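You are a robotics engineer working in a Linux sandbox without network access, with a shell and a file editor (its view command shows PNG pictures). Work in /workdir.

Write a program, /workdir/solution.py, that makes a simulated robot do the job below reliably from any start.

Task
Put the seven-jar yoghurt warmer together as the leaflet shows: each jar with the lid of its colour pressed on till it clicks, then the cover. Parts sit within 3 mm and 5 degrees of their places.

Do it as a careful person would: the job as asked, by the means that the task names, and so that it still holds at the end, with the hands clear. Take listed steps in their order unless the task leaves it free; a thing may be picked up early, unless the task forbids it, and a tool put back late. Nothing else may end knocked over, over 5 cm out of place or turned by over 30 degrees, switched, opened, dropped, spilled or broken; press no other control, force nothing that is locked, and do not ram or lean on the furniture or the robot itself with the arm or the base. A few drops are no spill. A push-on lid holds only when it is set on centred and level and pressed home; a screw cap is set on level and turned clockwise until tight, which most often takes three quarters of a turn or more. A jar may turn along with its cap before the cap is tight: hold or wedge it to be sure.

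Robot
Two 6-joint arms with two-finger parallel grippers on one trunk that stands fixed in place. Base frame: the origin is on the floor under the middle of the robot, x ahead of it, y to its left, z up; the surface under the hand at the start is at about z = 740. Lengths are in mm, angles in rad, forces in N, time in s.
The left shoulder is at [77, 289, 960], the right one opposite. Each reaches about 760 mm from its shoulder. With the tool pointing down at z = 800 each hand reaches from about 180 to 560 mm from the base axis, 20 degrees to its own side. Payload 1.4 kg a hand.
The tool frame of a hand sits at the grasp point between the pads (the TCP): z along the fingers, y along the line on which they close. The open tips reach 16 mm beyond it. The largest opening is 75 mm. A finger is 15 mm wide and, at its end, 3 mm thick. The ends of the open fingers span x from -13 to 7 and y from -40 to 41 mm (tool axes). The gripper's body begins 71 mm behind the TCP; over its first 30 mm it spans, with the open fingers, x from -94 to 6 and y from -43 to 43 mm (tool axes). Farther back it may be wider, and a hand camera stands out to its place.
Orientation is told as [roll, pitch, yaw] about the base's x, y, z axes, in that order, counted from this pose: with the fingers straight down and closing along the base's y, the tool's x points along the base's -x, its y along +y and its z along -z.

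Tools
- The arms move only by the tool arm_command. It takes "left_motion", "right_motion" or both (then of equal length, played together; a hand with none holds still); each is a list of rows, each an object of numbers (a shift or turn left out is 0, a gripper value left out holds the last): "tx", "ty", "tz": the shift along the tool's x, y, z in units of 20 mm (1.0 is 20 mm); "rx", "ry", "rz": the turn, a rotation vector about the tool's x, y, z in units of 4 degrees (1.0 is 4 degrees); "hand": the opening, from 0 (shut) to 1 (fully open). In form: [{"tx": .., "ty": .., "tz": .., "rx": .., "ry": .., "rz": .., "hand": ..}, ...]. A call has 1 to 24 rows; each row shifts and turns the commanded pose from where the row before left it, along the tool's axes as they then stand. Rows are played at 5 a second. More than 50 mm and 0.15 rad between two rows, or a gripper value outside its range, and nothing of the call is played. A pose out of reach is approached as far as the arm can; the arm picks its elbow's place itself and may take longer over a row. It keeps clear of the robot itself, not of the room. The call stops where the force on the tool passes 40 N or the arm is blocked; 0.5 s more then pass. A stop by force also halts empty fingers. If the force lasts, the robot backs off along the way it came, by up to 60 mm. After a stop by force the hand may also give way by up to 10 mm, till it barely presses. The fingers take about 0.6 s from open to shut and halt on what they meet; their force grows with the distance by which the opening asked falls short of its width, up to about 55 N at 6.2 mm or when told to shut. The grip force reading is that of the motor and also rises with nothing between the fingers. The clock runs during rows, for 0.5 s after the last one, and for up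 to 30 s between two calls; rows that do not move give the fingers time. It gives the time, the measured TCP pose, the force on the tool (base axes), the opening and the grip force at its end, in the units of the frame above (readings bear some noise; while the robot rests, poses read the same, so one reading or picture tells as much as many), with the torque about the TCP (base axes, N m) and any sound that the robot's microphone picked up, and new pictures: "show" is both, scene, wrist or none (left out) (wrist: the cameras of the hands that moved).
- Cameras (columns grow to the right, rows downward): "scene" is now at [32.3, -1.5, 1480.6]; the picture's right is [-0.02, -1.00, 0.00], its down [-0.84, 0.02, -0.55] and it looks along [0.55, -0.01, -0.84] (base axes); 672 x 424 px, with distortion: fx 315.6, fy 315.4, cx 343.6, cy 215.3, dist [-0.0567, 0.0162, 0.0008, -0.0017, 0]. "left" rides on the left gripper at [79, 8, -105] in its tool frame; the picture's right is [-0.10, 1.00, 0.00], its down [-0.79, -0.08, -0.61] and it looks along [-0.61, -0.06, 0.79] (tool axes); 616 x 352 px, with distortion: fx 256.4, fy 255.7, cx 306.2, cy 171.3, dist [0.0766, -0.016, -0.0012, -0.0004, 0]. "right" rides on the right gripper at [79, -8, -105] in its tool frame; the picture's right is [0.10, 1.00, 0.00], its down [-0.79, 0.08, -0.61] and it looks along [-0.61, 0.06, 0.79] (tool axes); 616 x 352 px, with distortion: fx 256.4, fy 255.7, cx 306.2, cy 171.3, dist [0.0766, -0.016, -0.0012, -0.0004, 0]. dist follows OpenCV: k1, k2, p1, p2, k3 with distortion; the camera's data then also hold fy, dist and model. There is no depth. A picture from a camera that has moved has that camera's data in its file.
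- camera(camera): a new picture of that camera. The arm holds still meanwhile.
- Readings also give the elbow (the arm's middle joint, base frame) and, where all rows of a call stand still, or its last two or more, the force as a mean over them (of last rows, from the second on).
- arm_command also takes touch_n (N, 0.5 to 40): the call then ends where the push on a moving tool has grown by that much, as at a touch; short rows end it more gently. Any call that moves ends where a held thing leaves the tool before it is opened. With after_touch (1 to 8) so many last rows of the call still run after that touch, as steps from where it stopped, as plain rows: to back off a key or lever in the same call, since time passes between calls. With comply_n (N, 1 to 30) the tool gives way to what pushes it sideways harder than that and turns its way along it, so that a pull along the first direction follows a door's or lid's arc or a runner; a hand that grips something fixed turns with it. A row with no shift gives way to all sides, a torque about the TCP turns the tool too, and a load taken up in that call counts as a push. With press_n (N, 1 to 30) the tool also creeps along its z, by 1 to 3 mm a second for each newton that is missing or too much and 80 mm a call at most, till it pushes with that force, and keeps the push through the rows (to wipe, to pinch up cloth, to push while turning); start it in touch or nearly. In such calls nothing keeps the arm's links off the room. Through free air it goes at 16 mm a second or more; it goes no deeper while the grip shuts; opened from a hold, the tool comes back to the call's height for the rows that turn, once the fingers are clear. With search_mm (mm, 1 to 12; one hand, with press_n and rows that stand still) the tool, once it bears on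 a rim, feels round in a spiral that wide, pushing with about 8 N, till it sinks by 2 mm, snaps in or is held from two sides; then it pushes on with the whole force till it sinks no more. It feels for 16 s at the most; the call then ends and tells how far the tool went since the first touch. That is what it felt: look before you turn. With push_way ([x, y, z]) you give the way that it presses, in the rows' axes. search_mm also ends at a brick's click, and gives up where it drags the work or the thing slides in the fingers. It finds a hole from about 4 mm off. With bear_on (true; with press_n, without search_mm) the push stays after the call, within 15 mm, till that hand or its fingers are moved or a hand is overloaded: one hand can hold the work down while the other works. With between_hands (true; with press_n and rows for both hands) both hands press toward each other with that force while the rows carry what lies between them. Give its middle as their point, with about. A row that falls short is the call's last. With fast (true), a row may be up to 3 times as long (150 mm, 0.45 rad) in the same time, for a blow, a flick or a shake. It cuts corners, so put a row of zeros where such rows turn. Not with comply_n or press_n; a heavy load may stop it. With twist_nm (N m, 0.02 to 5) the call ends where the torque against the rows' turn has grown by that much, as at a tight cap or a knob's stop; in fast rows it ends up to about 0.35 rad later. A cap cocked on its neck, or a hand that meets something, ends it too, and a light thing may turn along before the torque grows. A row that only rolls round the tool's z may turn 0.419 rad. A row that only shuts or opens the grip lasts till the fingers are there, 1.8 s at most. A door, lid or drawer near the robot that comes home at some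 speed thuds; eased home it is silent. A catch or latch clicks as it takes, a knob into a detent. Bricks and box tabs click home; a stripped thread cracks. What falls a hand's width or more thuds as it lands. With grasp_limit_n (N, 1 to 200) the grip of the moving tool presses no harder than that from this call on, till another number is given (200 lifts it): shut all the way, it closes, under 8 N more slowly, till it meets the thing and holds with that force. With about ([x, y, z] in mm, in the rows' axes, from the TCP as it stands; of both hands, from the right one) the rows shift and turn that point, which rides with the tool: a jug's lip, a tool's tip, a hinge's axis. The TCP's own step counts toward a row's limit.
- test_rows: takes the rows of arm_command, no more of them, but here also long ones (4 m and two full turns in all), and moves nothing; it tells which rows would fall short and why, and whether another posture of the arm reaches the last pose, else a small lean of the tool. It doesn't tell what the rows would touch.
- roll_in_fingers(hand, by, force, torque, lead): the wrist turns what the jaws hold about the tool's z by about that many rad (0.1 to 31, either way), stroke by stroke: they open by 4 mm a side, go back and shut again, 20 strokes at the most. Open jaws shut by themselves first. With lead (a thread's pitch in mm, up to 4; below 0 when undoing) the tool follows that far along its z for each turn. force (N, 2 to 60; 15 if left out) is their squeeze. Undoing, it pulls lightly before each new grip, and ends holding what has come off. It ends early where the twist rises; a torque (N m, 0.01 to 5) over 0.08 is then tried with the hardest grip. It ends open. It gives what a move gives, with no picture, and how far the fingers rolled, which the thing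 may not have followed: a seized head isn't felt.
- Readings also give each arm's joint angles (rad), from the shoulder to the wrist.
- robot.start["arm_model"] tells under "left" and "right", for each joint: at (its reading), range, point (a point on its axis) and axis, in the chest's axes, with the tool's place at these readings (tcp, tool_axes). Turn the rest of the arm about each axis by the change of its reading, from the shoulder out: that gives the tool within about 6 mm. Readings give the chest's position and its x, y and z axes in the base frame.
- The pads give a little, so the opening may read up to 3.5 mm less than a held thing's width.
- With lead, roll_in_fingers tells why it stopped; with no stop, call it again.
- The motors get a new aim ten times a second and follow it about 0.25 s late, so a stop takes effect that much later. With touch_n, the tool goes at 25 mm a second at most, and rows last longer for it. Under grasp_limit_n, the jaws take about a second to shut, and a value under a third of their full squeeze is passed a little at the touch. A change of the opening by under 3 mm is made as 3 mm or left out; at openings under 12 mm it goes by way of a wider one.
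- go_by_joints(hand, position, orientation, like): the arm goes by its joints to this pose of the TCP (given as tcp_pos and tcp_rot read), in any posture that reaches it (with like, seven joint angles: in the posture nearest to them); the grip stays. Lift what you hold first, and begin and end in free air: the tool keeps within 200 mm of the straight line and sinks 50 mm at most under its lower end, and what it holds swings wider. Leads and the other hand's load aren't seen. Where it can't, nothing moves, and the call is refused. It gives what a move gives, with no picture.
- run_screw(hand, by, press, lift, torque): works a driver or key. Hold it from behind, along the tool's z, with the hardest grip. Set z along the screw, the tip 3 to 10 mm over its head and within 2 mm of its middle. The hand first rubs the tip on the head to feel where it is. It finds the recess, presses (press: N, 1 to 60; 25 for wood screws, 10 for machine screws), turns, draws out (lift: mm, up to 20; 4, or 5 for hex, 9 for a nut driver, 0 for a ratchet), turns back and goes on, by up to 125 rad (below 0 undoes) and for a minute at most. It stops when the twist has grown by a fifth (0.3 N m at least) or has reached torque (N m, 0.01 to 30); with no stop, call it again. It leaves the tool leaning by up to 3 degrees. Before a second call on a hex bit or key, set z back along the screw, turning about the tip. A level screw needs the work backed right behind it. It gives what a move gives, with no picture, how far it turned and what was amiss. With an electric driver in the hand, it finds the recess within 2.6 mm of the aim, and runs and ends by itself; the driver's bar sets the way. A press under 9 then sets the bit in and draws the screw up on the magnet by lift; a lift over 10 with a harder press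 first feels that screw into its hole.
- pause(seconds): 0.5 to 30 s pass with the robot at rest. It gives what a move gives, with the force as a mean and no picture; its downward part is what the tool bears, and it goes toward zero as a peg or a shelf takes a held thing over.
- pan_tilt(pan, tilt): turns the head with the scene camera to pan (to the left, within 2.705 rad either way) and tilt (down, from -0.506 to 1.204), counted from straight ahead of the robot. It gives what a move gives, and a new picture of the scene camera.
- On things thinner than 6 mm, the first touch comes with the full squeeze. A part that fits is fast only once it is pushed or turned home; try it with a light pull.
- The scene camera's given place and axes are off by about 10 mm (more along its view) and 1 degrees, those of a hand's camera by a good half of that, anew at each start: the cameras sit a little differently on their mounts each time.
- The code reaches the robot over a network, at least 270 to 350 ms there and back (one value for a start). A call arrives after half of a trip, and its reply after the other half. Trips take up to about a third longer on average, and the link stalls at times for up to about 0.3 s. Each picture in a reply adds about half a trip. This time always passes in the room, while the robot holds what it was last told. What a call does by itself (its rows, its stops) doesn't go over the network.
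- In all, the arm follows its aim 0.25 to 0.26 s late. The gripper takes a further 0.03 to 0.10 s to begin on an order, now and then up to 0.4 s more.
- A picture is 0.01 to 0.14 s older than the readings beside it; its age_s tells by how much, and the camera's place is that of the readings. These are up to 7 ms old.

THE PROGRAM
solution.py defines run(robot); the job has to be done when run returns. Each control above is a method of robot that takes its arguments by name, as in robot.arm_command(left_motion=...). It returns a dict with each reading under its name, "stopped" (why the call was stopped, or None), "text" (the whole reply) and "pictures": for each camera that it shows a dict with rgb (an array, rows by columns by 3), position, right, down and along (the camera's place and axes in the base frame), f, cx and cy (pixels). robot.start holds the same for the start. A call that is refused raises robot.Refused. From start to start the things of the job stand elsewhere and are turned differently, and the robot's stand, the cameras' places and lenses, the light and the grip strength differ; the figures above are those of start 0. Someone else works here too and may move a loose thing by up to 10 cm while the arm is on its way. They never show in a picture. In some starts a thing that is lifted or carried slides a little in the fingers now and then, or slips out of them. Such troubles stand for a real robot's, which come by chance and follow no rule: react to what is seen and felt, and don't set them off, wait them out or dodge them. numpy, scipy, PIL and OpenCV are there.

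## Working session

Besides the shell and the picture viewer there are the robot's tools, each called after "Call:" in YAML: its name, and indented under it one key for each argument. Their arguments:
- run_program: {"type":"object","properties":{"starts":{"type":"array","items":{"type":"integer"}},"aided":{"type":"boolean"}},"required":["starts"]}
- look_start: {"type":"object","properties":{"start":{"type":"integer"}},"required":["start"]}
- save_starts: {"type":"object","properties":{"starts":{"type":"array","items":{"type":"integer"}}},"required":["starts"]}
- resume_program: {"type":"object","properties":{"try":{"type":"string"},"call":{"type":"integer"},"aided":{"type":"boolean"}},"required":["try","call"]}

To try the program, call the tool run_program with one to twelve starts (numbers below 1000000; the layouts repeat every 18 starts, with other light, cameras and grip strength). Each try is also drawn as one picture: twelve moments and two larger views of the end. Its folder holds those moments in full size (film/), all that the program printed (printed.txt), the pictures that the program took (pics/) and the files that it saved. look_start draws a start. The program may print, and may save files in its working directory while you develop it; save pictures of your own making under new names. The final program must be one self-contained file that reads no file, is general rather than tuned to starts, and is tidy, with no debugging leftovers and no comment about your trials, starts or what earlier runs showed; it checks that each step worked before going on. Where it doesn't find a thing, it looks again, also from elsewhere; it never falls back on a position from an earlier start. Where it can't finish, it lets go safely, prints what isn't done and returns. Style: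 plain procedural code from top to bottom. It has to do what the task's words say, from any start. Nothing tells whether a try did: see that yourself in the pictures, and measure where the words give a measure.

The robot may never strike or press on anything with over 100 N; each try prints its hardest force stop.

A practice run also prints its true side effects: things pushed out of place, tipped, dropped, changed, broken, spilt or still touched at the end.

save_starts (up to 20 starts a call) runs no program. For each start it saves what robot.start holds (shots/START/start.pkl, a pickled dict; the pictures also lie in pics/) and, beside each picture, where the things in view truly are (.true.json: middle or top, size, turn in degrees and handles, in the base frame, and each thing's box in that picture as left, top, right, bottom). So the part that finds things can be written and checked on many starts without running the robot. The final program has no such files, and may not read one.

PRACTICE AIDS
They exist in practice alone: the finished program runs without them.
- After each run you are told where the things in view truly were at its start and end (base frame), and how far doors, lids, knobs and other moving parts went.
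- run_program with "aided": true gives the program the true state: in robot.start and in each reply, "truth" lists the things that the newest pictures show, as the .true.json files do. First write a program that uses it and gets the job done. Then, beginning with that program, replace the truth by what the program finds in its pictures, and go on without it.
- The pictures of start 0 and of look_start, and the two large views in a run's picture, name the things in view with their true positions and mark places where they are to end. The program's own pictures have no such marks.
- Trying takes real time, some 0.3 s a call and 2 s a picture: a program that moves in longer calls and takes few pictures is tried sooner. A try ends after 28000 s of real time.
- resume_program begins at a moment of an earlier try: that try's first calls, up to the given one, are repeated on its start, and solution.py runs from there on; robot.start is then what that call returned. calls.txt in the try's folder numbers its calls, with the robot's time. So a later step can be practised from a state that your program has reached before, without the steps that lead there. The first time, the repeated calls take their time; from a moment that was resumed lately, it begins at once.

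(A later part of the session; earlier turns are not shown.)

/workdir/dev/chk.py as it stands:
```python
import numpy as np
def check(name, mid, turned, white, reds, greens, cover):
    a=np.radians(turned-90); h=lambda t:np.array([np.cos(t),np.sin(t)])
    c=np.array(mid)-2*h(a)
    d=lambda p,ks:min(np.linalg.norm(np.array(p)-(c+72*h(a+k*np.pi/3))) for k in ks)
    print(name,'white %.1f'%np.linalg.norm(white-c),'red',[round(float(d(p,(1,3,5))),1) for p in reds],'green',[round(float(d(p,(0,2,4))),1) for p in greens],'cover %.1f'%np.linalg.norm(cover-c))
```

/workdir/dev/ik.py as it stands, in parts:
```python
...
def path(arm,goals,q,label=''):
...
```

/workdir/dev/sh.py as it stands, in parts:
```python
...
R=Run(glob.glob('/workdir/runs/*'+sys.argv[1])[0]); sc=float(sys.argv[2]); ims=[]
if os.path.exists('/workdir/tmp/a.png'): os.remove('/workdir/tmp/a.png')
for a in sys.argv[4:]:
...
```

View /workdir/runs/023_start36/film.png

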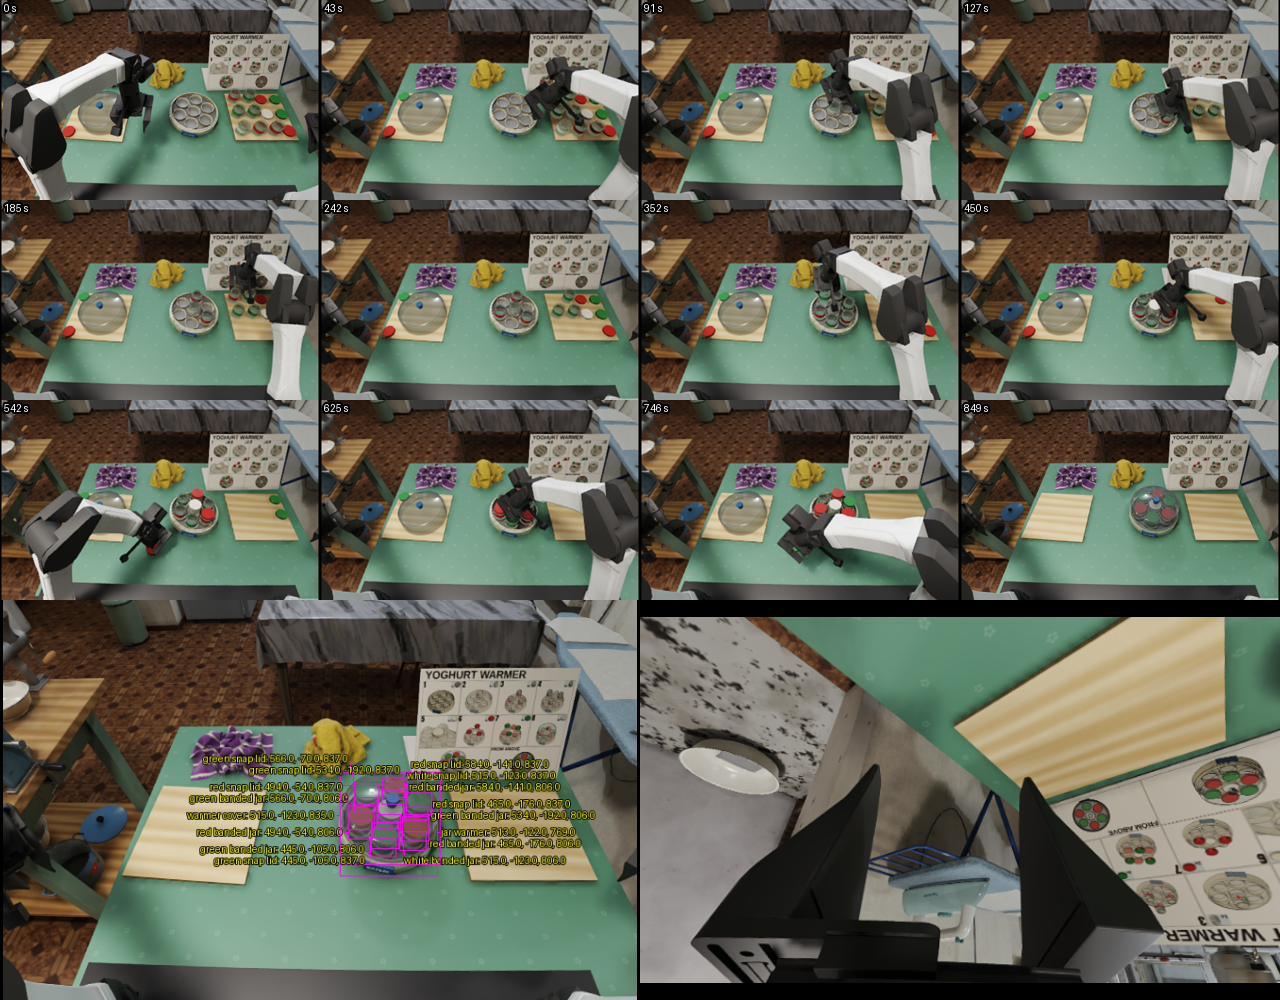

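Call:
run_program:
  starts: [44,46,47,48,49,50,51,52,53]

```text
start 44: the program ran to its end; ended at 784 s after 335 calls; force stops 0; side effects: none; picture: runs/024_start44/film.png
truly, at the start (base frame, mm): jar warmer middle [534.0, -134.0, 769.0], turned -75.0 degrees; white banded jar middle [425.0, -343.0, 784.0], turned -90.0 degrees; red banded jar middle [425.0, -421.0, 784.0], turned -90.0 degrees; green banded jar middle [520.0, -343.0, 784.0], turned -90.0 degrees; red banded jar middle [425.0, -499.0, 784.0], turned -90.0 degrees; green banded jar middle [520.0, -421.0, 784.0], turned -90.0 degrees; red banded jar middle [615.0, -343.0, 784.0], turned -90.0 degrees; green banded jar middle [615.0, -421.0, 784.0], turned -90.0 degrees; warmer cover middle [509.0, 294.0, 797.0], turned -81.0 degrees; white snap lid middle [520.0, -499.0, 756.0], turned -90.0 degrees; red snap lid middle [425.0, -577.0, 756.0], turned -90.0 degrees; green snap lid middle [520.0, -577.0, 756.0], turned -90.0 degrees; red snap lid middle [379.0, 421.0, 756.0], turned -81.0 degrees; green snap lid middle [615.0, -577.0, 756.0], turned -90.0 degrees; red snap lid middle [615.0, -499.0, 756.0], turned -90.0 degrees; green snap lid middle [592.0, 456.0, 756.0], turned -81.0 degrees
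truly, at the end (base frame, mm): jar warmer middle [534.0, -133.0, 769.0], turned -75.0 degrees; white banded jar middle [536.0, -133.0, 806.0], turned -60.0 degrees; red banded jar middle [518.0, -203.0, 806.0], turned -53.0 degrees; green banded jar middle [466.0, -153.0, 806.0], turned -69.0 degrees; red banded jar middle [605.0, -115.0, 806.0], turned -41.0 degrees; green banded jar middle [586.0, -183.0, 806.0], turned -72.0 degrees; red banded jar middle [484.0, -83.0, 806.0], turned -68.0 degrees; green banded jar middle [554.0, -64.0, 806.0], turned -47.0 degrees; warmer cover middle [535.0, -133.0, 835.0], turned -158.0 degrees; white snap lid middle [536.0, -133.0, 837.0], turned -41.0 degrees; red snap lid middle [518.0, -203.0, 837.0], turned -35.0 degrees; green snap lid middle [466.0, -153.0, 837.0], turned -43.0 degrees; red snap lid middle [484.0, -83.0, 837.0], turned 173.0 degrees; green snap lid middle [586.0, -183.0, 837.0], turned -45.0 degrees; red snap lid middle [605.0, -115.0, 837.0], turned -55.0 degrees; green snap lid middle [554.0, -64.0, 837.0], turned -128.0 degrees
The warmer is put together.

start 46: the program ran to its end; ended at 775 s after 338 calls; force stops 0; side effects: none; picture: runs/024_start46/film.png
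truly, at the start (base frame, mm): jar warmer middle [530.0, -122.0, 769.0], turned -90.0 degrees; white banded jar middle [425.0, -343.0, 784.0], turned -90.0 degrees; red banded jar middle [425.0, -421.0, 784.0], turned -90.0 degrees; green banded jar middle [520.0, -343.0, 784.0], turned -90.0 degrees; red banded jar middle [425.0, -499.0, 784.0], turned -90.0 degrees; green banded jar middle [520.0, -421.0, 784.0], turned -90.0 degrees; red banded jar middle [615.0, -343.0, 784.0], turned -90.0 degrees; green banded jar middle [615.0, -421.0, 784.0], turned -90.0 degrees; warmer cover middle [517.0, 273.0, 797.0], turned -80.0 degrees; white snap lid middle [520.0, -499.0, 756.0], turned -90.0 degrees; red snap lid middle [425.0, -577.0, 756.0], turned -90.0 degrees; green snap lid middle [520.0, -577.0, 756.0], turned -90.0 degrees; red snap lid middle [385.0, 398.0, 756.0], turned -80.0 degrees; green snap lid middle [615.0, -577.0, 756.0], turned -90.0 degrees; red snap lid middle [615.0, -499.0, 756.0], turned -90.0 degrees; green snap lid middle [598.0, 436.0, 756.0], turned -80.0 degrees
truly, at the end (base frame, mm): jar warmer middle [530.0, -122.0, 769.0], turned -90.0 degrees; white banded jar middle [532.0, -121.0, 806.0], turned -56.0 degrees; red banded jar middle [495.0, -184.0, 806.0], turned -56.0 degrees; green banded jar middle [459.0, -121.0, 806.0], turned -85.0 degrees; red banded jar middle [603.0, -122.0, 806.0], turned -62.0 degrees; green banded jar middle [567.0, -185.0, 806.0], turned -39.0 degrees; red banded jar middle [496.0, -60.0, 806.0], turned -87.0 degrees; green banded jar middle [569.0, -60.0, 806.0], turned -58.0 degrees; warmer cover middle [532.0, -122.0, 835.0], turned -155.0 degrees; white snap lid middle [532.0, -121.0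, 837.0], turned 4.0 degrees; red snap lid middle [495.0, -184.0, 837.0], turned -47.0 degrees; green snap lid middle [459.0, -121.0, 837.0], turned -59.0 degrees; red snap lid middle [496.0, -60.0, 837.0], turned -133.0 degrees; green snap lid middle [567.0, -185.0, 837.0], turned -60.0 degrees; red snap lid middle [603.0, -122.0, 837.0], turned -67.0 degrees; green snap lid middle [569.0, -60.0, 837.0], turned -81.0 degrees
The warmer is put together.

start 47: the program ran to its end; ended at 806 s after 336 calls; force stops 0; side effects: none; picture: runs/024_start47/film.png
truly, at the start (base frame, mm): jar warmer middle [511.0, -139.0, 769.0], turned -107.0 degrees; white banded jar middle [425.0, -343.0, 784.0], turned -90.0 degrees; red banded jar middle [425.0, -421.0, 784.0], turned -90.0 degrees; green banded jar middle [520.0, -343.0, 784.0], turned -90.0 degrees; red banded jar middle [425.0, -499.0, 784.0], turned -90.0 degrees; green banded jar middle [520.0, -421.0, 784.0], turned -90.0 degrees; red banded jar middle [615.0, -343.0, 784.0], turned -90.0 degrees; green banded jar middle [615.0, -421.0, 784.0], turned -90.0 degrees; warmer cover middle [503.0, 314.0, 797.0], turned -85.0 degrees; white snap lid middle [520.0, -499.0, 756.0], turned -90.0 degrees; red snap lid middle [425.0, -577.0, 756.0], turned -90.0 degrees; green snap lid middle [520.0, -577.0, 756.0], turned -90.0 degrees; red snap lid middle [382.0, 449.0, 756.0], turned -85.0 degrees; green snap lid middle [615.0, -577.0, 756.0], turned -90.0 degrees; red snap lid middle [615.0, -499.0, 756.0], turned -90.0 degrees; green snap lid middle [598.0, 469.0, 756.0], turned -85.0 degrees
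truly, at the end (base frame, mm): jar warmer middle [511.0, -139.0, 769.0], turned -107.0 degrees; white banded jar middle [513.0, -140.0, 806.0], turned -56.0 degrees; red banded jar middle [459.0, -189.0, 806.0], turned -57.0 degrees; green banded jar middle [444.0, -118.0, 806.0], turned -108.0 degrees; red banded jar middle [581.0, -162.0, 806.0], turned -43.0 degrees; green banded jar middle [527.0, -210.0, 806.0], turned -53.0 degrees; red banded jar middle [496.0, -70.0, 806.0], turned -28.0 degrees; green banded jar middle [565.0, -91.0, 806.0], turned -74.0 degrees; warmer cover middle [512.0, -139.0, 835.0], turned -166.0 degrees; white snap lid middle [513.0, -140.0, 837.0], turned -26.0 degrees; red snap lid middle [459.0, -189.0, 837.0], turned -10.0 degrees; green snap lid middle [444.0, -118.0, 837.0], turned -16.0 degrees; red snap lid middle [496.0, -70.0, 837.0], turned -169.0 degrees; green snap lid middle [527.0, -210.0, 837.0], turned -82.0 degrees; red snap lid middle [581.0, -162.0, 837.0], turned -85.0 degrees; green snap lid middle [565.0, -91.0, 837.0], turned -106.0 degrees
Setback: the red lid has moved.
The warmer is put together.

start 48: the program ran to its end; ended at 831 s after 346 calls; force stops 0; side effects: none; picture: runs/024_start48/film.png
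truly, at the start (base frame, mm): jar warmer middle [482.0, -129.0, 769.0], turned -107.0 degrees; white banded jar middle [425.0, -343.0, 784.0], turned -90.0 degrees; red banded jar middle [425.0, -421.0, 784.0], turned -90.0 degrees; green banded jar middle [520.0, -343.0, 784.0], turned -90.0 degrees; red banded jar middle [425.0, -499.0, 784.0], turned -90.0 degrees; green banded jar middle [520.0, -421.0, 784.0], turned -90.0 degrees; red banded jar middle [615.0, -343.0, 784.0], turned -90.0 degrees; green banded jar middle [615.0, -421.0, 784.0], turned -90.0 degrees; warmer cover middle [484.0, 317.0, 797.0], turned -89.0 degrees; white snap lid middle [520.0, -499.0, 756.0], turned -90.0 degrees; red snap lid middle [425.0, -577.0, 756.0], turned -90.0 degrees; green snap lid middle [520.0, -577.0, 756.0], turned -90.0 degrees; red snap lid middle [374.0, 462.0, 756.0], turned -89.0 degrees; green snap lid middle [615.0, -577.0, 756.0], turned -90.0 degrees; red snap lid middle [615.0, -499.0, 756.0], turned -90.0 degrees; green snap lid middle [590.0, 464.0, 756.0], turned -89.0 degrees
truly, at the end (base frame, mm): jar warmer middle [482.0, -129.0, 769.0], turned -107.0 degrees; white banded jar middle [485.0, -130.0, 806.0], turned -27.0 degrees; red banded jar middle [431.0, -179.0, 806.0], turned -55.0 degrees; green banded jar middle [415.0, -110.0, 806.0], turned -98.0 degrees; red banded jar middle [552.0, -150.0, 806.0], turned -46.0 degrees; green banded jar middle [500.0, -200.0, 806.0], turned -53.0 degrees; red banded jar middle [467.0, -60.0, 806.0], turned -27.0 degrees; green banded jar middle [536.0, -81.0, 806.0], turned -72.0 degrees; warmer cover middle [484.0, -131.0, 835.0], turned -168.0 degrees; white snap lid middle [485.0, -130.0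, 837.0], turned 0.0 degrees; red snap lid middle [431.0, -179.0, 837.0], turned -10.0 degrees; green snap lid middle [415.0, -110.0, 837.0], turned -16.0 degrees; red snap lid middle [467.0, -60.0, 837.0], turned -174.0 degrees; green snap lid middle [500.0, -200.0, 837.0], turned -80.0 degrees; red snap lid middle [552.0, -150.0, 837.0], turned -78.0 degrees; green snap lid middle [536.0, -81.0, 837.0], turned -109.0 degrees
The warmer is put together.

start 49: the program ran to its end; ended at 832 s after 350 calls; force stops 0; side effects: none; picture: runs/024_start49/film.png
truly, at the start (base frame, mm): jar warmer middle [501.0, -78.0, 769.0], turned -108.0 degrees; white banded jar middle [425.0, -293.0, 784.0], turned -90.0 degrees; red banded jar middle [425.0, -371.0, 784.0], turned -90.0 degrees; green banded jar middle [520.0, -293.0, 784.0], turned -90.0 degrees; red banded jar middle [425.0, -449.0, 784.0], turned -90.0 degrees; green banded jar middle [520.0, -371.0, 784.0], turned -90.0 degrees; red banded jar middle [615.0, -293.0, 784.0], turned -90.0 degrees; green banded jar middle [615.0, -371.0, 784.0], turned -90.0 degrees; warmer cover middle [507.0, 325.0, 797.0], turned -95.0 degrees; white snap lid middle [520.0, -449.0, 756.0], turned -90.0 degrees; red snap lid middle [425.0, -527.0, 756.0], turned -90.0 degrees; green snap lid middle [520.0, -527.0, 756.0], turned -90.0 degrees; red snap lid middle [412.0, 480.0, 756.0], turned -95.0 degrees; green snap lid middle [615.0, -527.0, 756.0], turned -90.0 degrees; red snap lid middle [615.0, -449.0, 756.0], turned -90.0 degrees; green snap lid middle [627.0, 462.0, 756.0], turned -95.0 degrees
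truly, at the end (base frame, mm): jar warmer middle [501.0, -78.0, 769.0], turned -108.0 degrees; white banded jar middle [503.0, -78.0, 806.0], turned -48.0 degrees; red banded jar middle [450.0, -127.0, 806.0], turned -49.0 degrees; green banded jar middle [434.0, -57.0, 806.0], turned -98.0 degrees; red banded jar middle [570.0, -102.0, 806.0], turned -47.0 degrees; green banded jar middle [516.0, -149.0, 806.0], turned -62.0 degrees; red banded jar middle [487.0, -9.0, 806.0], turned -21.0 degrees; green banded jar middle [556.0, -31.0, 806.0], turned -76.0 degrees; warmer cover middle [503.0, -79.0, 835.0], turned -168.0 degrees; white snap lid middle [503.0, -78.0, 837.0], turned -14.0 degrees; red snap lid middle [450.0, -127.0, 837.0], turned -18.0 degrees; green snap lid middle [434.0, -57.0, 837.0], turned -24.0 degrees; red snap lid middle [487.0, -9.0, 837.0], turned -173.0 degrees; green snap lid middle [516.0, -149.0, 837.0], turned -24.0 degrees; red snap lid middle [570.0, -102.0, 837.0], turned -38.0 degrees; green snap lid middle [556.0, -31.0, 837.0], turned -158.0 degrees
The warmer is put together.

start 50: the program ran to its end; ended at 798 s after 331 calls; force stops 0; side effects: none; picture: runs/024_start50/film.png
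truly, at the start (base frame, mm): jar warmer middle [526.0, -146.0, 769.0], turned -77.0 degrees; white banded jar middle [425.0, -343.0, 784.0], turned -90.0 degrees; red banded jar middle [425.0, -421.0, 784.0], turned -90.0 degrees; green banded jar middle [520.0, -343.0, 784.0], turned -90.0 degrees; red banded jar middle [425.0, -499.0, 784.0], turned -90.0 degrees; green banded jar middle [520.0, -421.0, 784.0], turned -90.0 degrees; red banded jar middle [615.0, -343.0, 784.0], turned -90.0 degrees; green banded jar middle [615.0, -421.0, 784.0], turned -90.0 degrees; warmer cover middle [488.0, 307.0, 797.0], turned -97.0 degrees; white snap lid middle [520.0, -499.0, 756.0], turned -90.0 degrees; red snap lid middle [425.0, -577.0, 756.0], turned -90.0 degrees; green snap lid middle [520.0, -577.0, 756.0], turned -90.0 degrees; red snap lid middle [400.0, 466.0, 756.0], turned -97.0 degrees; green snap lid middle [615.0, -577.0, 756.0], turned -90.0 degrees; red snap lid middle [615.0, -499.0, 756.0], turned -90.0 degrees; green snap lid middle [614.0, 438.0, 756.0], turned -97.0 degrees
truly, at the end (base frame, mm): jar warmer middle [526.0, -146.0, 769.0], turned -77.0 degrees; white banded jar middle [529.0, -145.0, 806.0], turned -61.0 degrees; red banded jar middle [506.0, -214.0, 806.0], turned -61.0 degrees; green banded jar middle [458.0, -162.0, 806.0], turned -71.0 degrees; red banded jar middle [599.0, -130.0, 806.0], turned -44.0 degrees; green banded jar middle [576.0, -199.0, 806.0], turned -84.0 degrees; red banded jar middle [479.0, -93.0, 806.0], turned -69.0 degrees; green banded jar middle [549.0, -77.0, 806.0], turned -49.0 degrees; warmer cover middle [528.0, -146.0, 835.0], turned -174.0 degrees; white snap lid middle [529.0, -145.0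, 837.0], turned -37.0 degrees; red snap lid middle [506.0, -214.0, 837.0], turned -46.0 degrees; green snap lid middle [458.0, -162.0, 837.0], turned -45.0 degrees; red snap lid middle [479.0, -93.0, 837.0], turned 156.0 degrees; green snap lid middle [576.0, -199.0, 837.0], turned -53.0 degrees; red snap lid middle [599.0, -130.0, 837.0], turned -47.0 degrees; green snap lid middle [549.0, -77.0, 837.0], turned -143.0 degrees
Setback: the red lid has moved.
The warmer is put together.

start 51: the program ran to its end; ended at 820 s after 348 calls; force stops 0; side effects: none; picture: runs/024_start51/film.png
truly, at the start (base frame, mm): jar warmer middle [499.0, -74.0, 769.0], turned -94.0 degrees; white banded jar middle [425.0, -293.0, 784.0], turned -90.0 degrees; red banded jar middle [425.0, -371.0, 784.0], turned -90.0 degrees; green banded jar middle [520.0, -293.0, 784.0], turned -90.0 degrees; red banded jar middle [425.0, -449.0, 784.0], turned -90.0 degrees; green banded jar middle [520.0, -371.0, 784.0], turned -90.0 degrees; red banded jar middle [615.0, -293.0, 784.0], turned -90.0 degrees; green banded jar middle [615.0, -371.0, 784.0], turned -90.0 degrees; warmer cover middle [515.0, 315.0, 797.0], turned -88.0 degrees; white snap lid middle [520.0, -449.0, 756.0], turned -90.0 degrees; red snap lid middle [425.0, -527.0, 756.0], turned -90.0 degrees; green snap lid middle [520.0, -527.0, 756.0], turned -90.0 degrees; red snap lid middle [402.0, 458.0, 756.0], turned -88.0 degrees; green snap lid middle [615.0, -527.0, 756.0], turned -90.0 degrees; red snap lid middle [615.0, -449.0, 756.0], turned -90.0 degrees; green snap lid middle [618.0, 465.0, 756.0], turned -88.0 degrees
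truly, at the end (base frame, mm): jar warmer middle [499.0, -73.0, 769.0], turned -94.0 degrees; white banded jar middle [501.0, -74.0, 806.0], turned -103.0 degrees; red banded jar middle [459.0, -133.0, 806.0], turned -56.0 degrees; green banded jar middle [429.0, -68.0, 806.0], turned -92.0 degrees; red banded jar middle [572.0, -79.0, 806.0], turned -45.0 degrees; green banded jar middle [531.0, -138.0, 806.0], turned -47.0 degrees; red banded jar middle [470.0, -9.0, 806.0], turned -90.0 degrees; green banded jar middle [540.0, -14.0, 806.0], turned -67.0 degrees; warmer cover middle [500.0, -74.0, 835.0], turned -161.0 degrees; white snap lid middle [501.0, -74.0, 837.0], turned 1.0 degrees; red snap lid middle [459.0, -133.0, 837.0], turned -59.0 degrees; green snap lid middle [429.0, -68.0, 837.0], turned -11.0 degrees; red snap lid middle [470.0, -9.0, 837.0], turned -155.0 degrees; green snap lid middle [531.0, -138.0, 837.0], turned -73.0 degrees; red snap lid middle [572.0, -79.0, 837.0], turned -76.0 degrees; green snap lid middle [540.0, -14.0, 837.0], turned -91.0 degrees
Setback: the green jar has moved.
The warmer is put together.

start 52: the program ran to its end; ended at 785 s after 339 calls; force stops 0; side effects: none; picture: runs/024_start52/film.png
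truly, at the start (base frame, mm): jar warmer middle [512.0, -129.0, 769.0], turned -72.0 degrees; white banded jar middle [425.0, -343.0, 784.0], turned -90.0 degrees; red banded jar middle [425.0, -421.0, 784.0], turned -90.0 degrees; green banded jar middle [520.0, -343.0, 784.0], turned -90.0 degrees; red banded jar middle [425.0, -499.0, 784.0], turned -90.0 degrees; green banded jar middle [520.0, -421.0, 784.0], turned -90.0 degrees; red banded jar middle [615.0, -343.0, 784.0], turned -90.0 degrees; green banded jar middle [615.0, -421.0, 784.0], turned -90.0 degrees; warmer cover middle [515.0, 310.0, 797.0], turned -86.0 degrees; white snap lid middle [520.0, -499.0, 756.0], turned -90.0 degrees; red snap lid middle [425.0, -577.0, 756.0], turned -90.0 degrees; green snap lid middle [520.0, -577.0, 756.0], turned -90.0 degrees; red snap lid middle [398.0, 449.0, 756.0], turned -86.0 degrees; green snap lid middle [615.0, -577.0, 756.0], turned -90.0 degrees; red snap lid middle [615.0, -499.0, 756.0], turned -90.0 degrees; green snap lid middle [614.0, 462.0, 756.0], turned -86.0 degrees
truly, at the end (base frame, mm): jar warmer middle [512.0, -129.0, 769.0], turned -72.0 degrees; white banded jar middle [514.0, -129.0, 806.0], turned -58.0 degrees; red banded jar middle [498.0, -200.0, 806.0], turned -54.0 degrees; green banded jar middle [445.0, -150.0, 806.0], turned -68.0 degrees; red banded jar middle [582.0, -107.0, 806.0], turned -42.0 degrees; green banded jar middle [567.0, -177.0, 806.0], turned -73.0 degrees; red banded jar middle [460.0, -81.0, 806.0], turned -67.0 degrees; green banded jar middle [528.0, -58.0, 806.0], turned -41.0 degrees; warmer cover middle [514.0, -130.0, 835.0], turned -162.0 degrees; white snap lid middle [514.0, -129.0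, 837.0], turned -41.0 degrees; red snap lid middle [498.0, -200.0, 837.0], turned -30.0 degrees; green snap lid middle [445.0, -150.0, 837.0], turned -43.0 degrees; red snap lid middle [460.0, -81.0, 837.0], turned 168.0 degrees; green snap lid middle [567.0, -177.0, 837.0], turned -45.0 degrees; red snap lid middle [582.0, -107.0, 837.0], turned -51.0 degrees; green snap lid middle [528.0, -58.0, 837.0], turned -132.0 degrees
The warmer is put together.

start 53: the program ran to its end; ended at 783 s after 330 calls; force stops 0; side effects: none; picture: runs/024_start53/film.png
truly, at the start (base frame, mm): jar warmer middle [493.0, -121.0, 769.0], turned -92.0 degrees; white banded jar middle [425.0, -343.0, 784.0], turned -90.0 degrees; red banded jar middle [425.0, -421.0, 784.0], turned -90.0 degrees; green banded jar middle [520.0, -343.0, 784.0], turned -90.0 degrees; red banded jar middle [425.0, -499.0, 784.0], turned -90.0 degrees; green banded jar middle [520.0, -421.0, 784.0], turned -90.0 degrees; red banded jar middle [615.0, -343.0, 784.0], turned -90.0 degrees; green banded jar middle [615.0, -421.0, 784.0], turned -90.0 degrees; warmer cover middle [517.0, 288.0, 797.0], turned -89.0 degrees; white snap lid middle [520.0, -499.0, 756.0], turned -90.0 degrees; red snap lid middle [425.0, -577.0, 756.0], turned -90.0 degrees; green snap lid middle [520.0, -577.0, 756.0], turned -90.0 degrees; red snap lid middle [407.0, 432.0, 756.0], turned -89.0 degrees; green snap lid middle [615.0, -577.0, 756.0], turned -90.0 degrees; red snap lid middle [615.0, -499.0, 756.0], turned -90.0 degrees; green snap lid middle [623.0, 435.0, 756.0], turned -89.0 degrees
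truly, at the end (base frame, mm): jar warmer middle [493.0, -121.0, 769.0], turned -92.0 degrees; white banded jar middle [496.0, -122.0, 806.0], turned -25.0 degrees; red banded jar middle [456.0, -183.0, 806.0], turned -54.0 degrees; green banded jar middle [423.0, -119.0, 806.0], turned -81.0 degrees; red banded jar middle [566.0, -125.0, 806.0], turned -40.0 degrees; green banded jar middle [528.0, -185.0, 806.0], turned -89.0 degrees; red banded jar middle [461.0, -58.0, 806.0], turned -75.0 degrees; green banded jar middle [534.0, -60.0, 806.0], turned -62.0 degrees; warmer cover middle [495.0, -121.0, 835.0], turned -167.0 degrees; white snap lid middle [496.0, -122.0, 837.0], turned -58.0 degrees; red snap lid middle [456.0, -183.0, 837.0], turned 6.0 degrees; green snap lid middle [423.0, -119.0, 837.0], turned -5.0 degrees; red snap lid middle [461.0, -58.0, 837.0], turned -151.0 degrees; green snap lid middle [528.0, -185.0, 837.0], turned -63.0 degrees; red snap lid middle [566.0, -125.0, 837.0], turned -70.0 degrees; green snap lid middle [534.0, -60.0, 837.0], turned -153.0 degrees
The warmer is put together.
```

```bash
cd /workdir && cmp solution.py tmp/final_023.py && cmp solution.py runs/024_start53/solution.py && echo same
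cat > tmp/c24.py <<'E'
import sys; sys.path.insert(0,'/workdir/dev')
from chk import check
check(44,(534,-133),-75,(536,-133),[(518,-203),(605,-115),(484,-83)],[(466,-153),(586,-183),(554,-64)],(535,-133))
check(46,(530,-122),-90,(532,-121),[(495,-184),(603,-122),(496,-60)],[(459,-121),(567,-185),(569,-60)],(532,-122))
check(47,(511,-139),-107,(513,-140),[(459,-189),(581,-162),(496,-70)],[(444,-118),(527,-210),(565,-91)],(512,-139))
check(48,(482,-129),-107,(485,-130),[(431,-179),(552,-150),(467,-60)],[(415,-110),(500,-200),(536,-81)],(484,-131))
check(49,(501,-78),-108,(503,-78),[(450,-127),(570,-102),(487,-9)],[(434,-57),(516,-149),(556,-31)],(503,-79))
check(50,(526,-146),-77,(529,-145),[(506,-214),(599,-130),(479,-93)],[(458,-162),(576,-199),(549,-77)],(528,-146))
check(51,(499,-73),-94,(501,-74),[(459,-133),(572,-79),(470,-9)],[(429,-68),(531,-138),(540,-14)],(500,-74))
check(52,(512,-129),-72,(514,-129),[(498,-200),(582,-107),(460,-81)],[(445,-150),(567,-177),(528,-58)],(514,-130))
check(53,(493,-121),-92,(496,-122),[(456,-183),(566,-125),(461,-58)],[(423,-119),(528,-185),(534,-60)],(495,-121))
E
python3 tmp/c24.py; ls runs/024_start47/film; ls runs/024_start47/pics | head -8; ls runs/024_start47/pics | wc -l; head -5 runs/024_start47/calls.txt
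python3 - <<'E'
import glob,cv2,numpy as np
ims=[]
for d in sorted(glob.glob('/workdir/runs/02[34]_*'),key=lambda d:int(d.split('start')[1])):
    fs=sorted(glob.glob(d+'/film/*'))
    im=cv2.imread(fs[-1]); 
    if not ims: print(fs[-1],im.shape)
    h,w=im.shape[:2]; im=im[int(.2*h):int(.8*h),int(.1*w):int(.98*w)]; im=cv2.resize(im,(470,202),interpolation=cv2.INTER_AREA)
    cv2.putText(im,d.split('start')[1],(4,20),0,.7,(0,255,255),2); ims.append(im)
cv2.imwrite('/workdir/tmp/a.png',np.vstack([np.hstack(ims[i:i+3]) for i in range(0,18,3)]))
E
```

```text
same
44 white 0.5 red [1.2, 1.2, 1.8] green [1.9, 0.9, 1.2] cover 1.1
46 white 1.0 red [1.1, 1.0, 0.4] green [1.4, 1.2, 1.1] cover 0.0
47 white 0.4 red [1.3, 1.6, 0.9] green [0.5, 2.1, 0.8] cover 1.1
48 white 1.2 red [0.4, 1.0, 0.9] green [1.5, 0.3, 0.8] cover 1.4
49 white 0.6 red [0.6, 1.8, 1.2] green [0.8, 1.9, 0.7] cover 0.4
50 white 1.2 red [1.0, 1.1, 0.2] green [0.3, 1.3, 0.3] cover 0.5
51 white 0.9 red [1.7, 1.2, 0.8] green [0.2, 1.6, 1.4] cover 1.3
52 white 0.6 red [1.5, 0.9, 0.9] green [0.8, 0.6, 0.9] cover 1.6
53 white 1.4 red [1.2, 1.7, 0.5] green [0.4, 0.9, 0.8] cover 0.1
00_0s.png
01_48s.png
02_88s.png
03_135s.png
04_186s.png
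05_276s.png
06_367s.png
07_479s.png
08_527s.png
09_618s.png
10_703s.png
11_806s.png
000_left.json
000_left.png
000_right.json
000_right.png
000_scene.json
000_scene.png
002_scene.json
002_scene.png
290
1 3.8 s arm_command
2 4.2 s camera
3 11.3 s arm_command
4 15.0 s arm_command
5 18.2 s arm_command
/workdir/runs/023_start36/film/11_849s.png (400, 640, 3)
```

View /workdir/tmp/a.png

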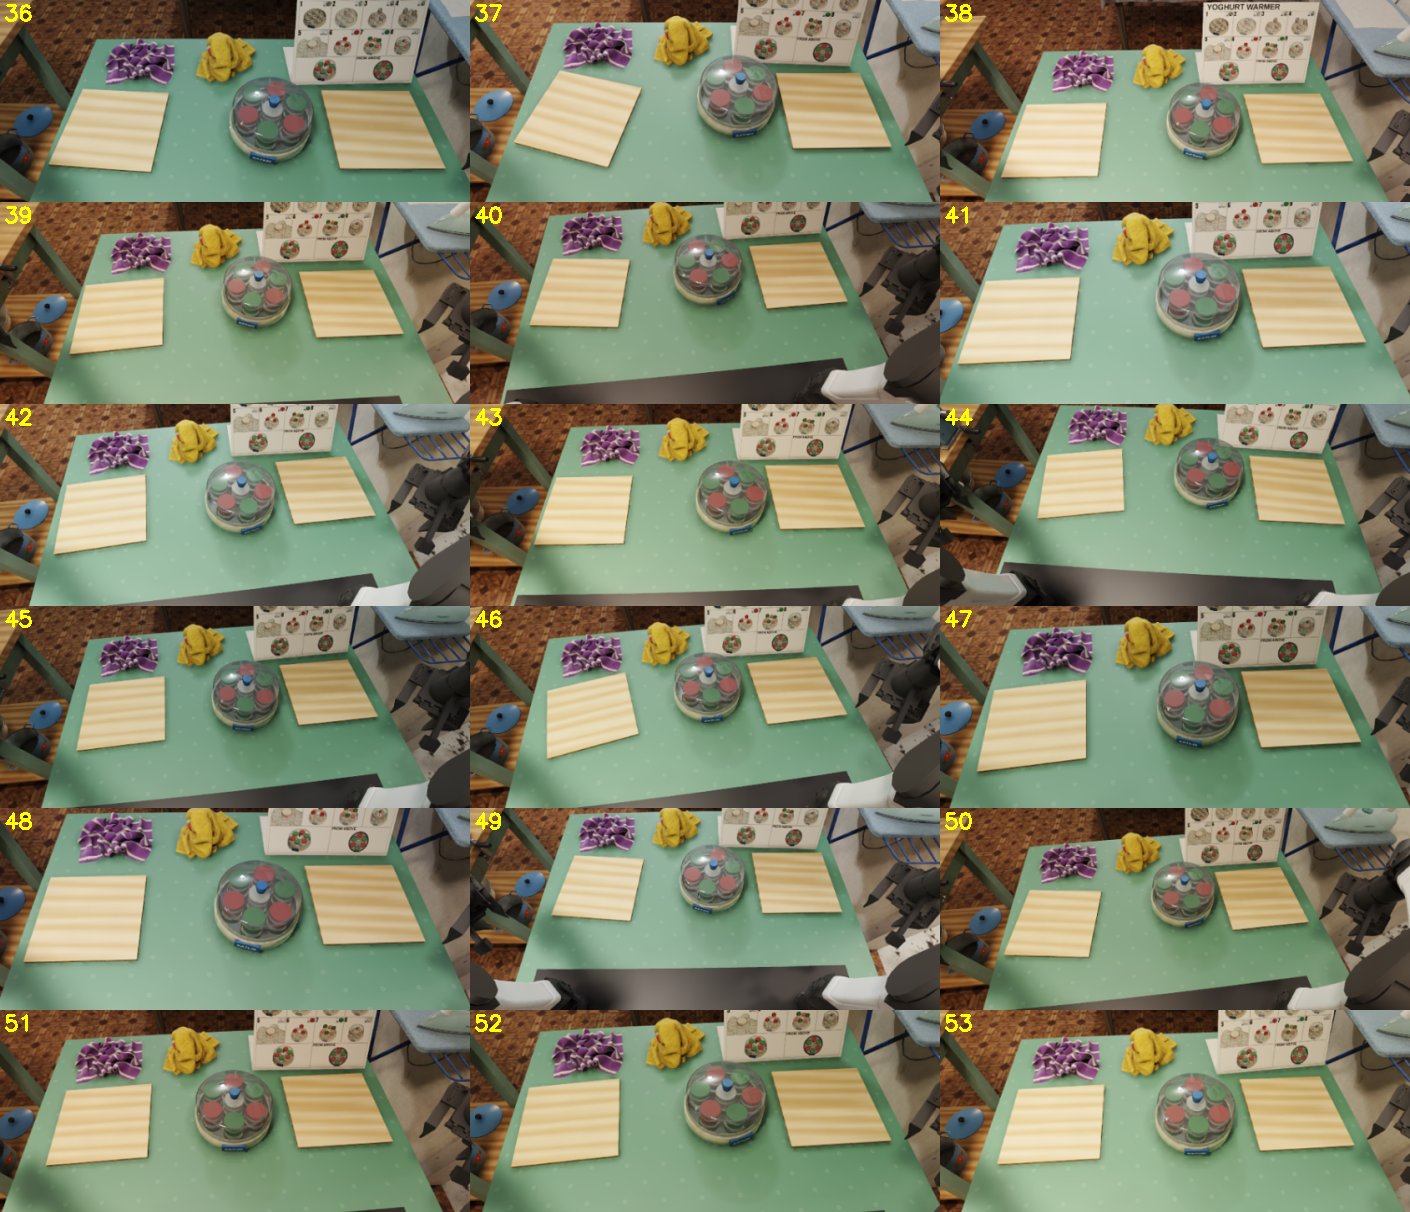

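```bash
cd /workdir && python3 - <<'E'
import glob,cv2,numpy as np,os
rows=[]
for s in (36,41,37,47,50,51):
    d=glob.glob(f'/workdir/runs/02[34]_start{s}')[0]
    pics=sorted((int(os.path.basename(f).split('_')[0]),os.path.basename(f).split('_')[1][:-4],f) for f in glob.glob(d+'/pics/*.png'))
    ks=[k for k in range(5,len(pics)-1) if pics[k][1]=='scene' and pics[k+1][1]=='scene' and pics[k][0]>20]
    k=ks[0]; prev=max(j for j in range(k) if pics[j][1]=='scene')
    print(s,[pics[j][0] for j in ks],[p[:2] for p in pics[prev:k+1]])
    row=[]
    for j in (prev,k-2,k-1,k):
        im=cv2.imread(pics[j][2])
        im=im[::-1,::-1] if pics[j][1]!='scene' else im[80:360,90:600]
        im=cv2.resize(im,(400,225),interpolation=cv2.INTER_AREA); cv2.putText(im,f'{s}: {pics[j][0]}',(4,18),0,.6,(0,255,255),2); row.append(im)
    rows.append(np.hstack(row))
cv2.imwrite('/workdir/tmp/a.png',np.vstack(rows))
E
```

```text
36 [92] [(81, 'scene'), (82, 'right'), (83, 'right'), (86, 'right'), (89, 'right'), (92, 'scene')]
41 [358] [(338, 'scene'), (339, 'left'), (340, 'left'), (342, 'left'), (344, 'left'), (350, 'right'), (351, 'right'), (354, 'right'), (356, 'right'), (358, 'scene')]
37 [166] [(162, 'scene'), (163, 'right'), (164, 'right'), (166, 'scene')]
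47 [245] [(227, 'scene'), (228, 'left'), (229, 'left'), (231, 'left'), (235, 'left'), (242, 'right'), (243, 'right'), (245, 'scene')]
50 [181] [(177, 'scene'), (178, 'right'), (179, 'right'), (181, 'scene')]
51 [103] [(98, 'scene'), (99, 'right'), (100, 'right'), (103, 'scene')]
```

View /workdir/tmp/a.png

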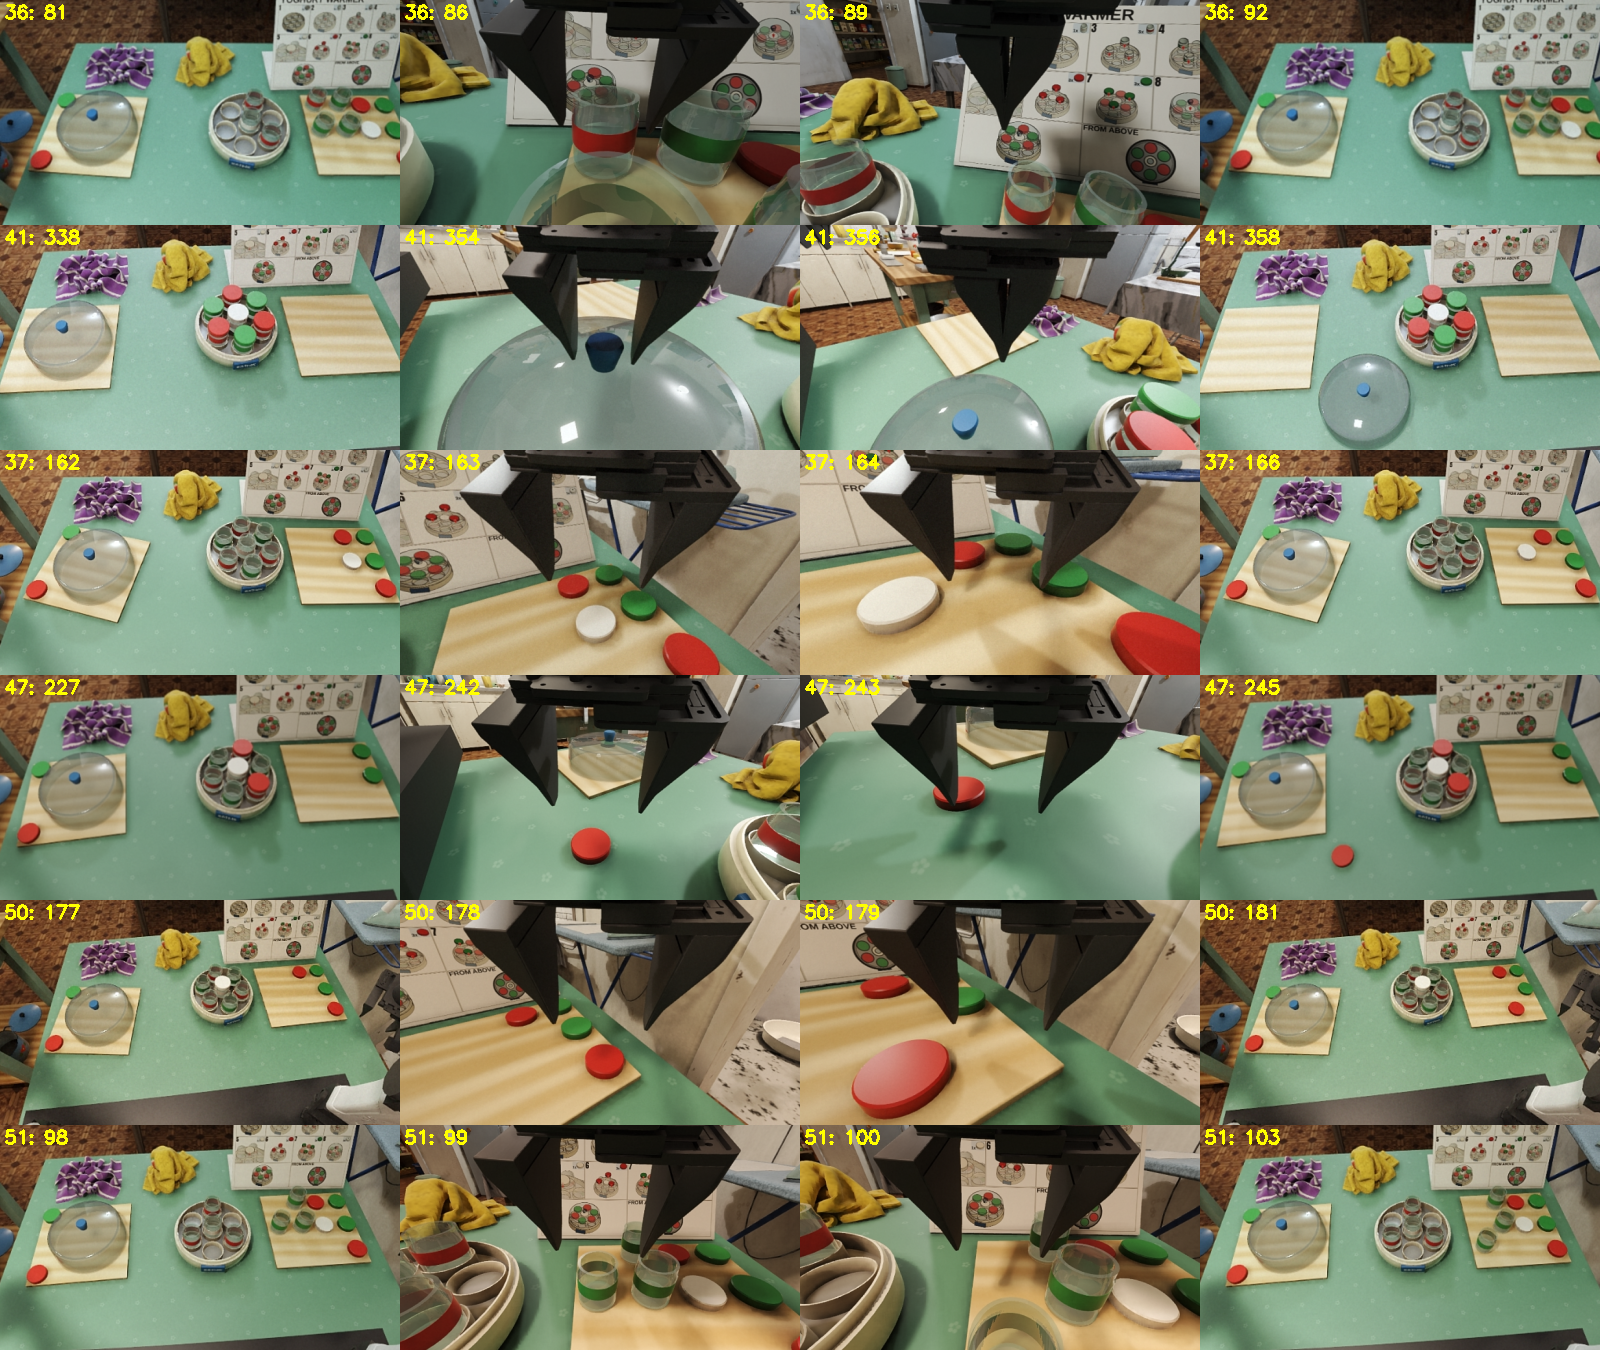

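```bash
cd /workdir && for d in runs/02[34]_*; do cmp -s solution.py $d/solution.py || echo "differs $d"; done; grep -nE "open\(|pickle|truth|imwrite|imread|print\(|TODO|debug" solution.py; grep -n "^ *#" solution.py; wc -l solution.py
```

```text
1232:            print(f'Setback: {trouble}.')
1238:            print(f'Setback: {trouble}.')
1239:    print('Not in place: ' + ', '.join(map(named, site.steps)) + '.' if site.steps else 'The warmer is put together.')
20:# ---------------------------------------------------------------- geometry
75:# ---------------------------------------------------------------- shapes
123:# shoulder: height of the rim; opaque: radius, foot and top of the part that blocks the view;
124:# grip, width: how high and how wide the finger ends hold it
183:# ---------------------------------------------------------------- pictures
428:# ---------------------------------------------------------------- arms
602:# ---------------------------------------------------------------- calibration
654:# ---------------------------------------------------------------- finding things
658:# kind, colour, the outline and tint that give it away from afar, least score; the plainest to see come first
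745:# ---------------------------------------------------------------- planning the hand's pose
830:# ---------------------------------------------------------------- taking and setting down
971:# ---------------------------------------------------------------- assembling
1170:# ---------------------------------------------------------------- the job
1239 solution.py
```

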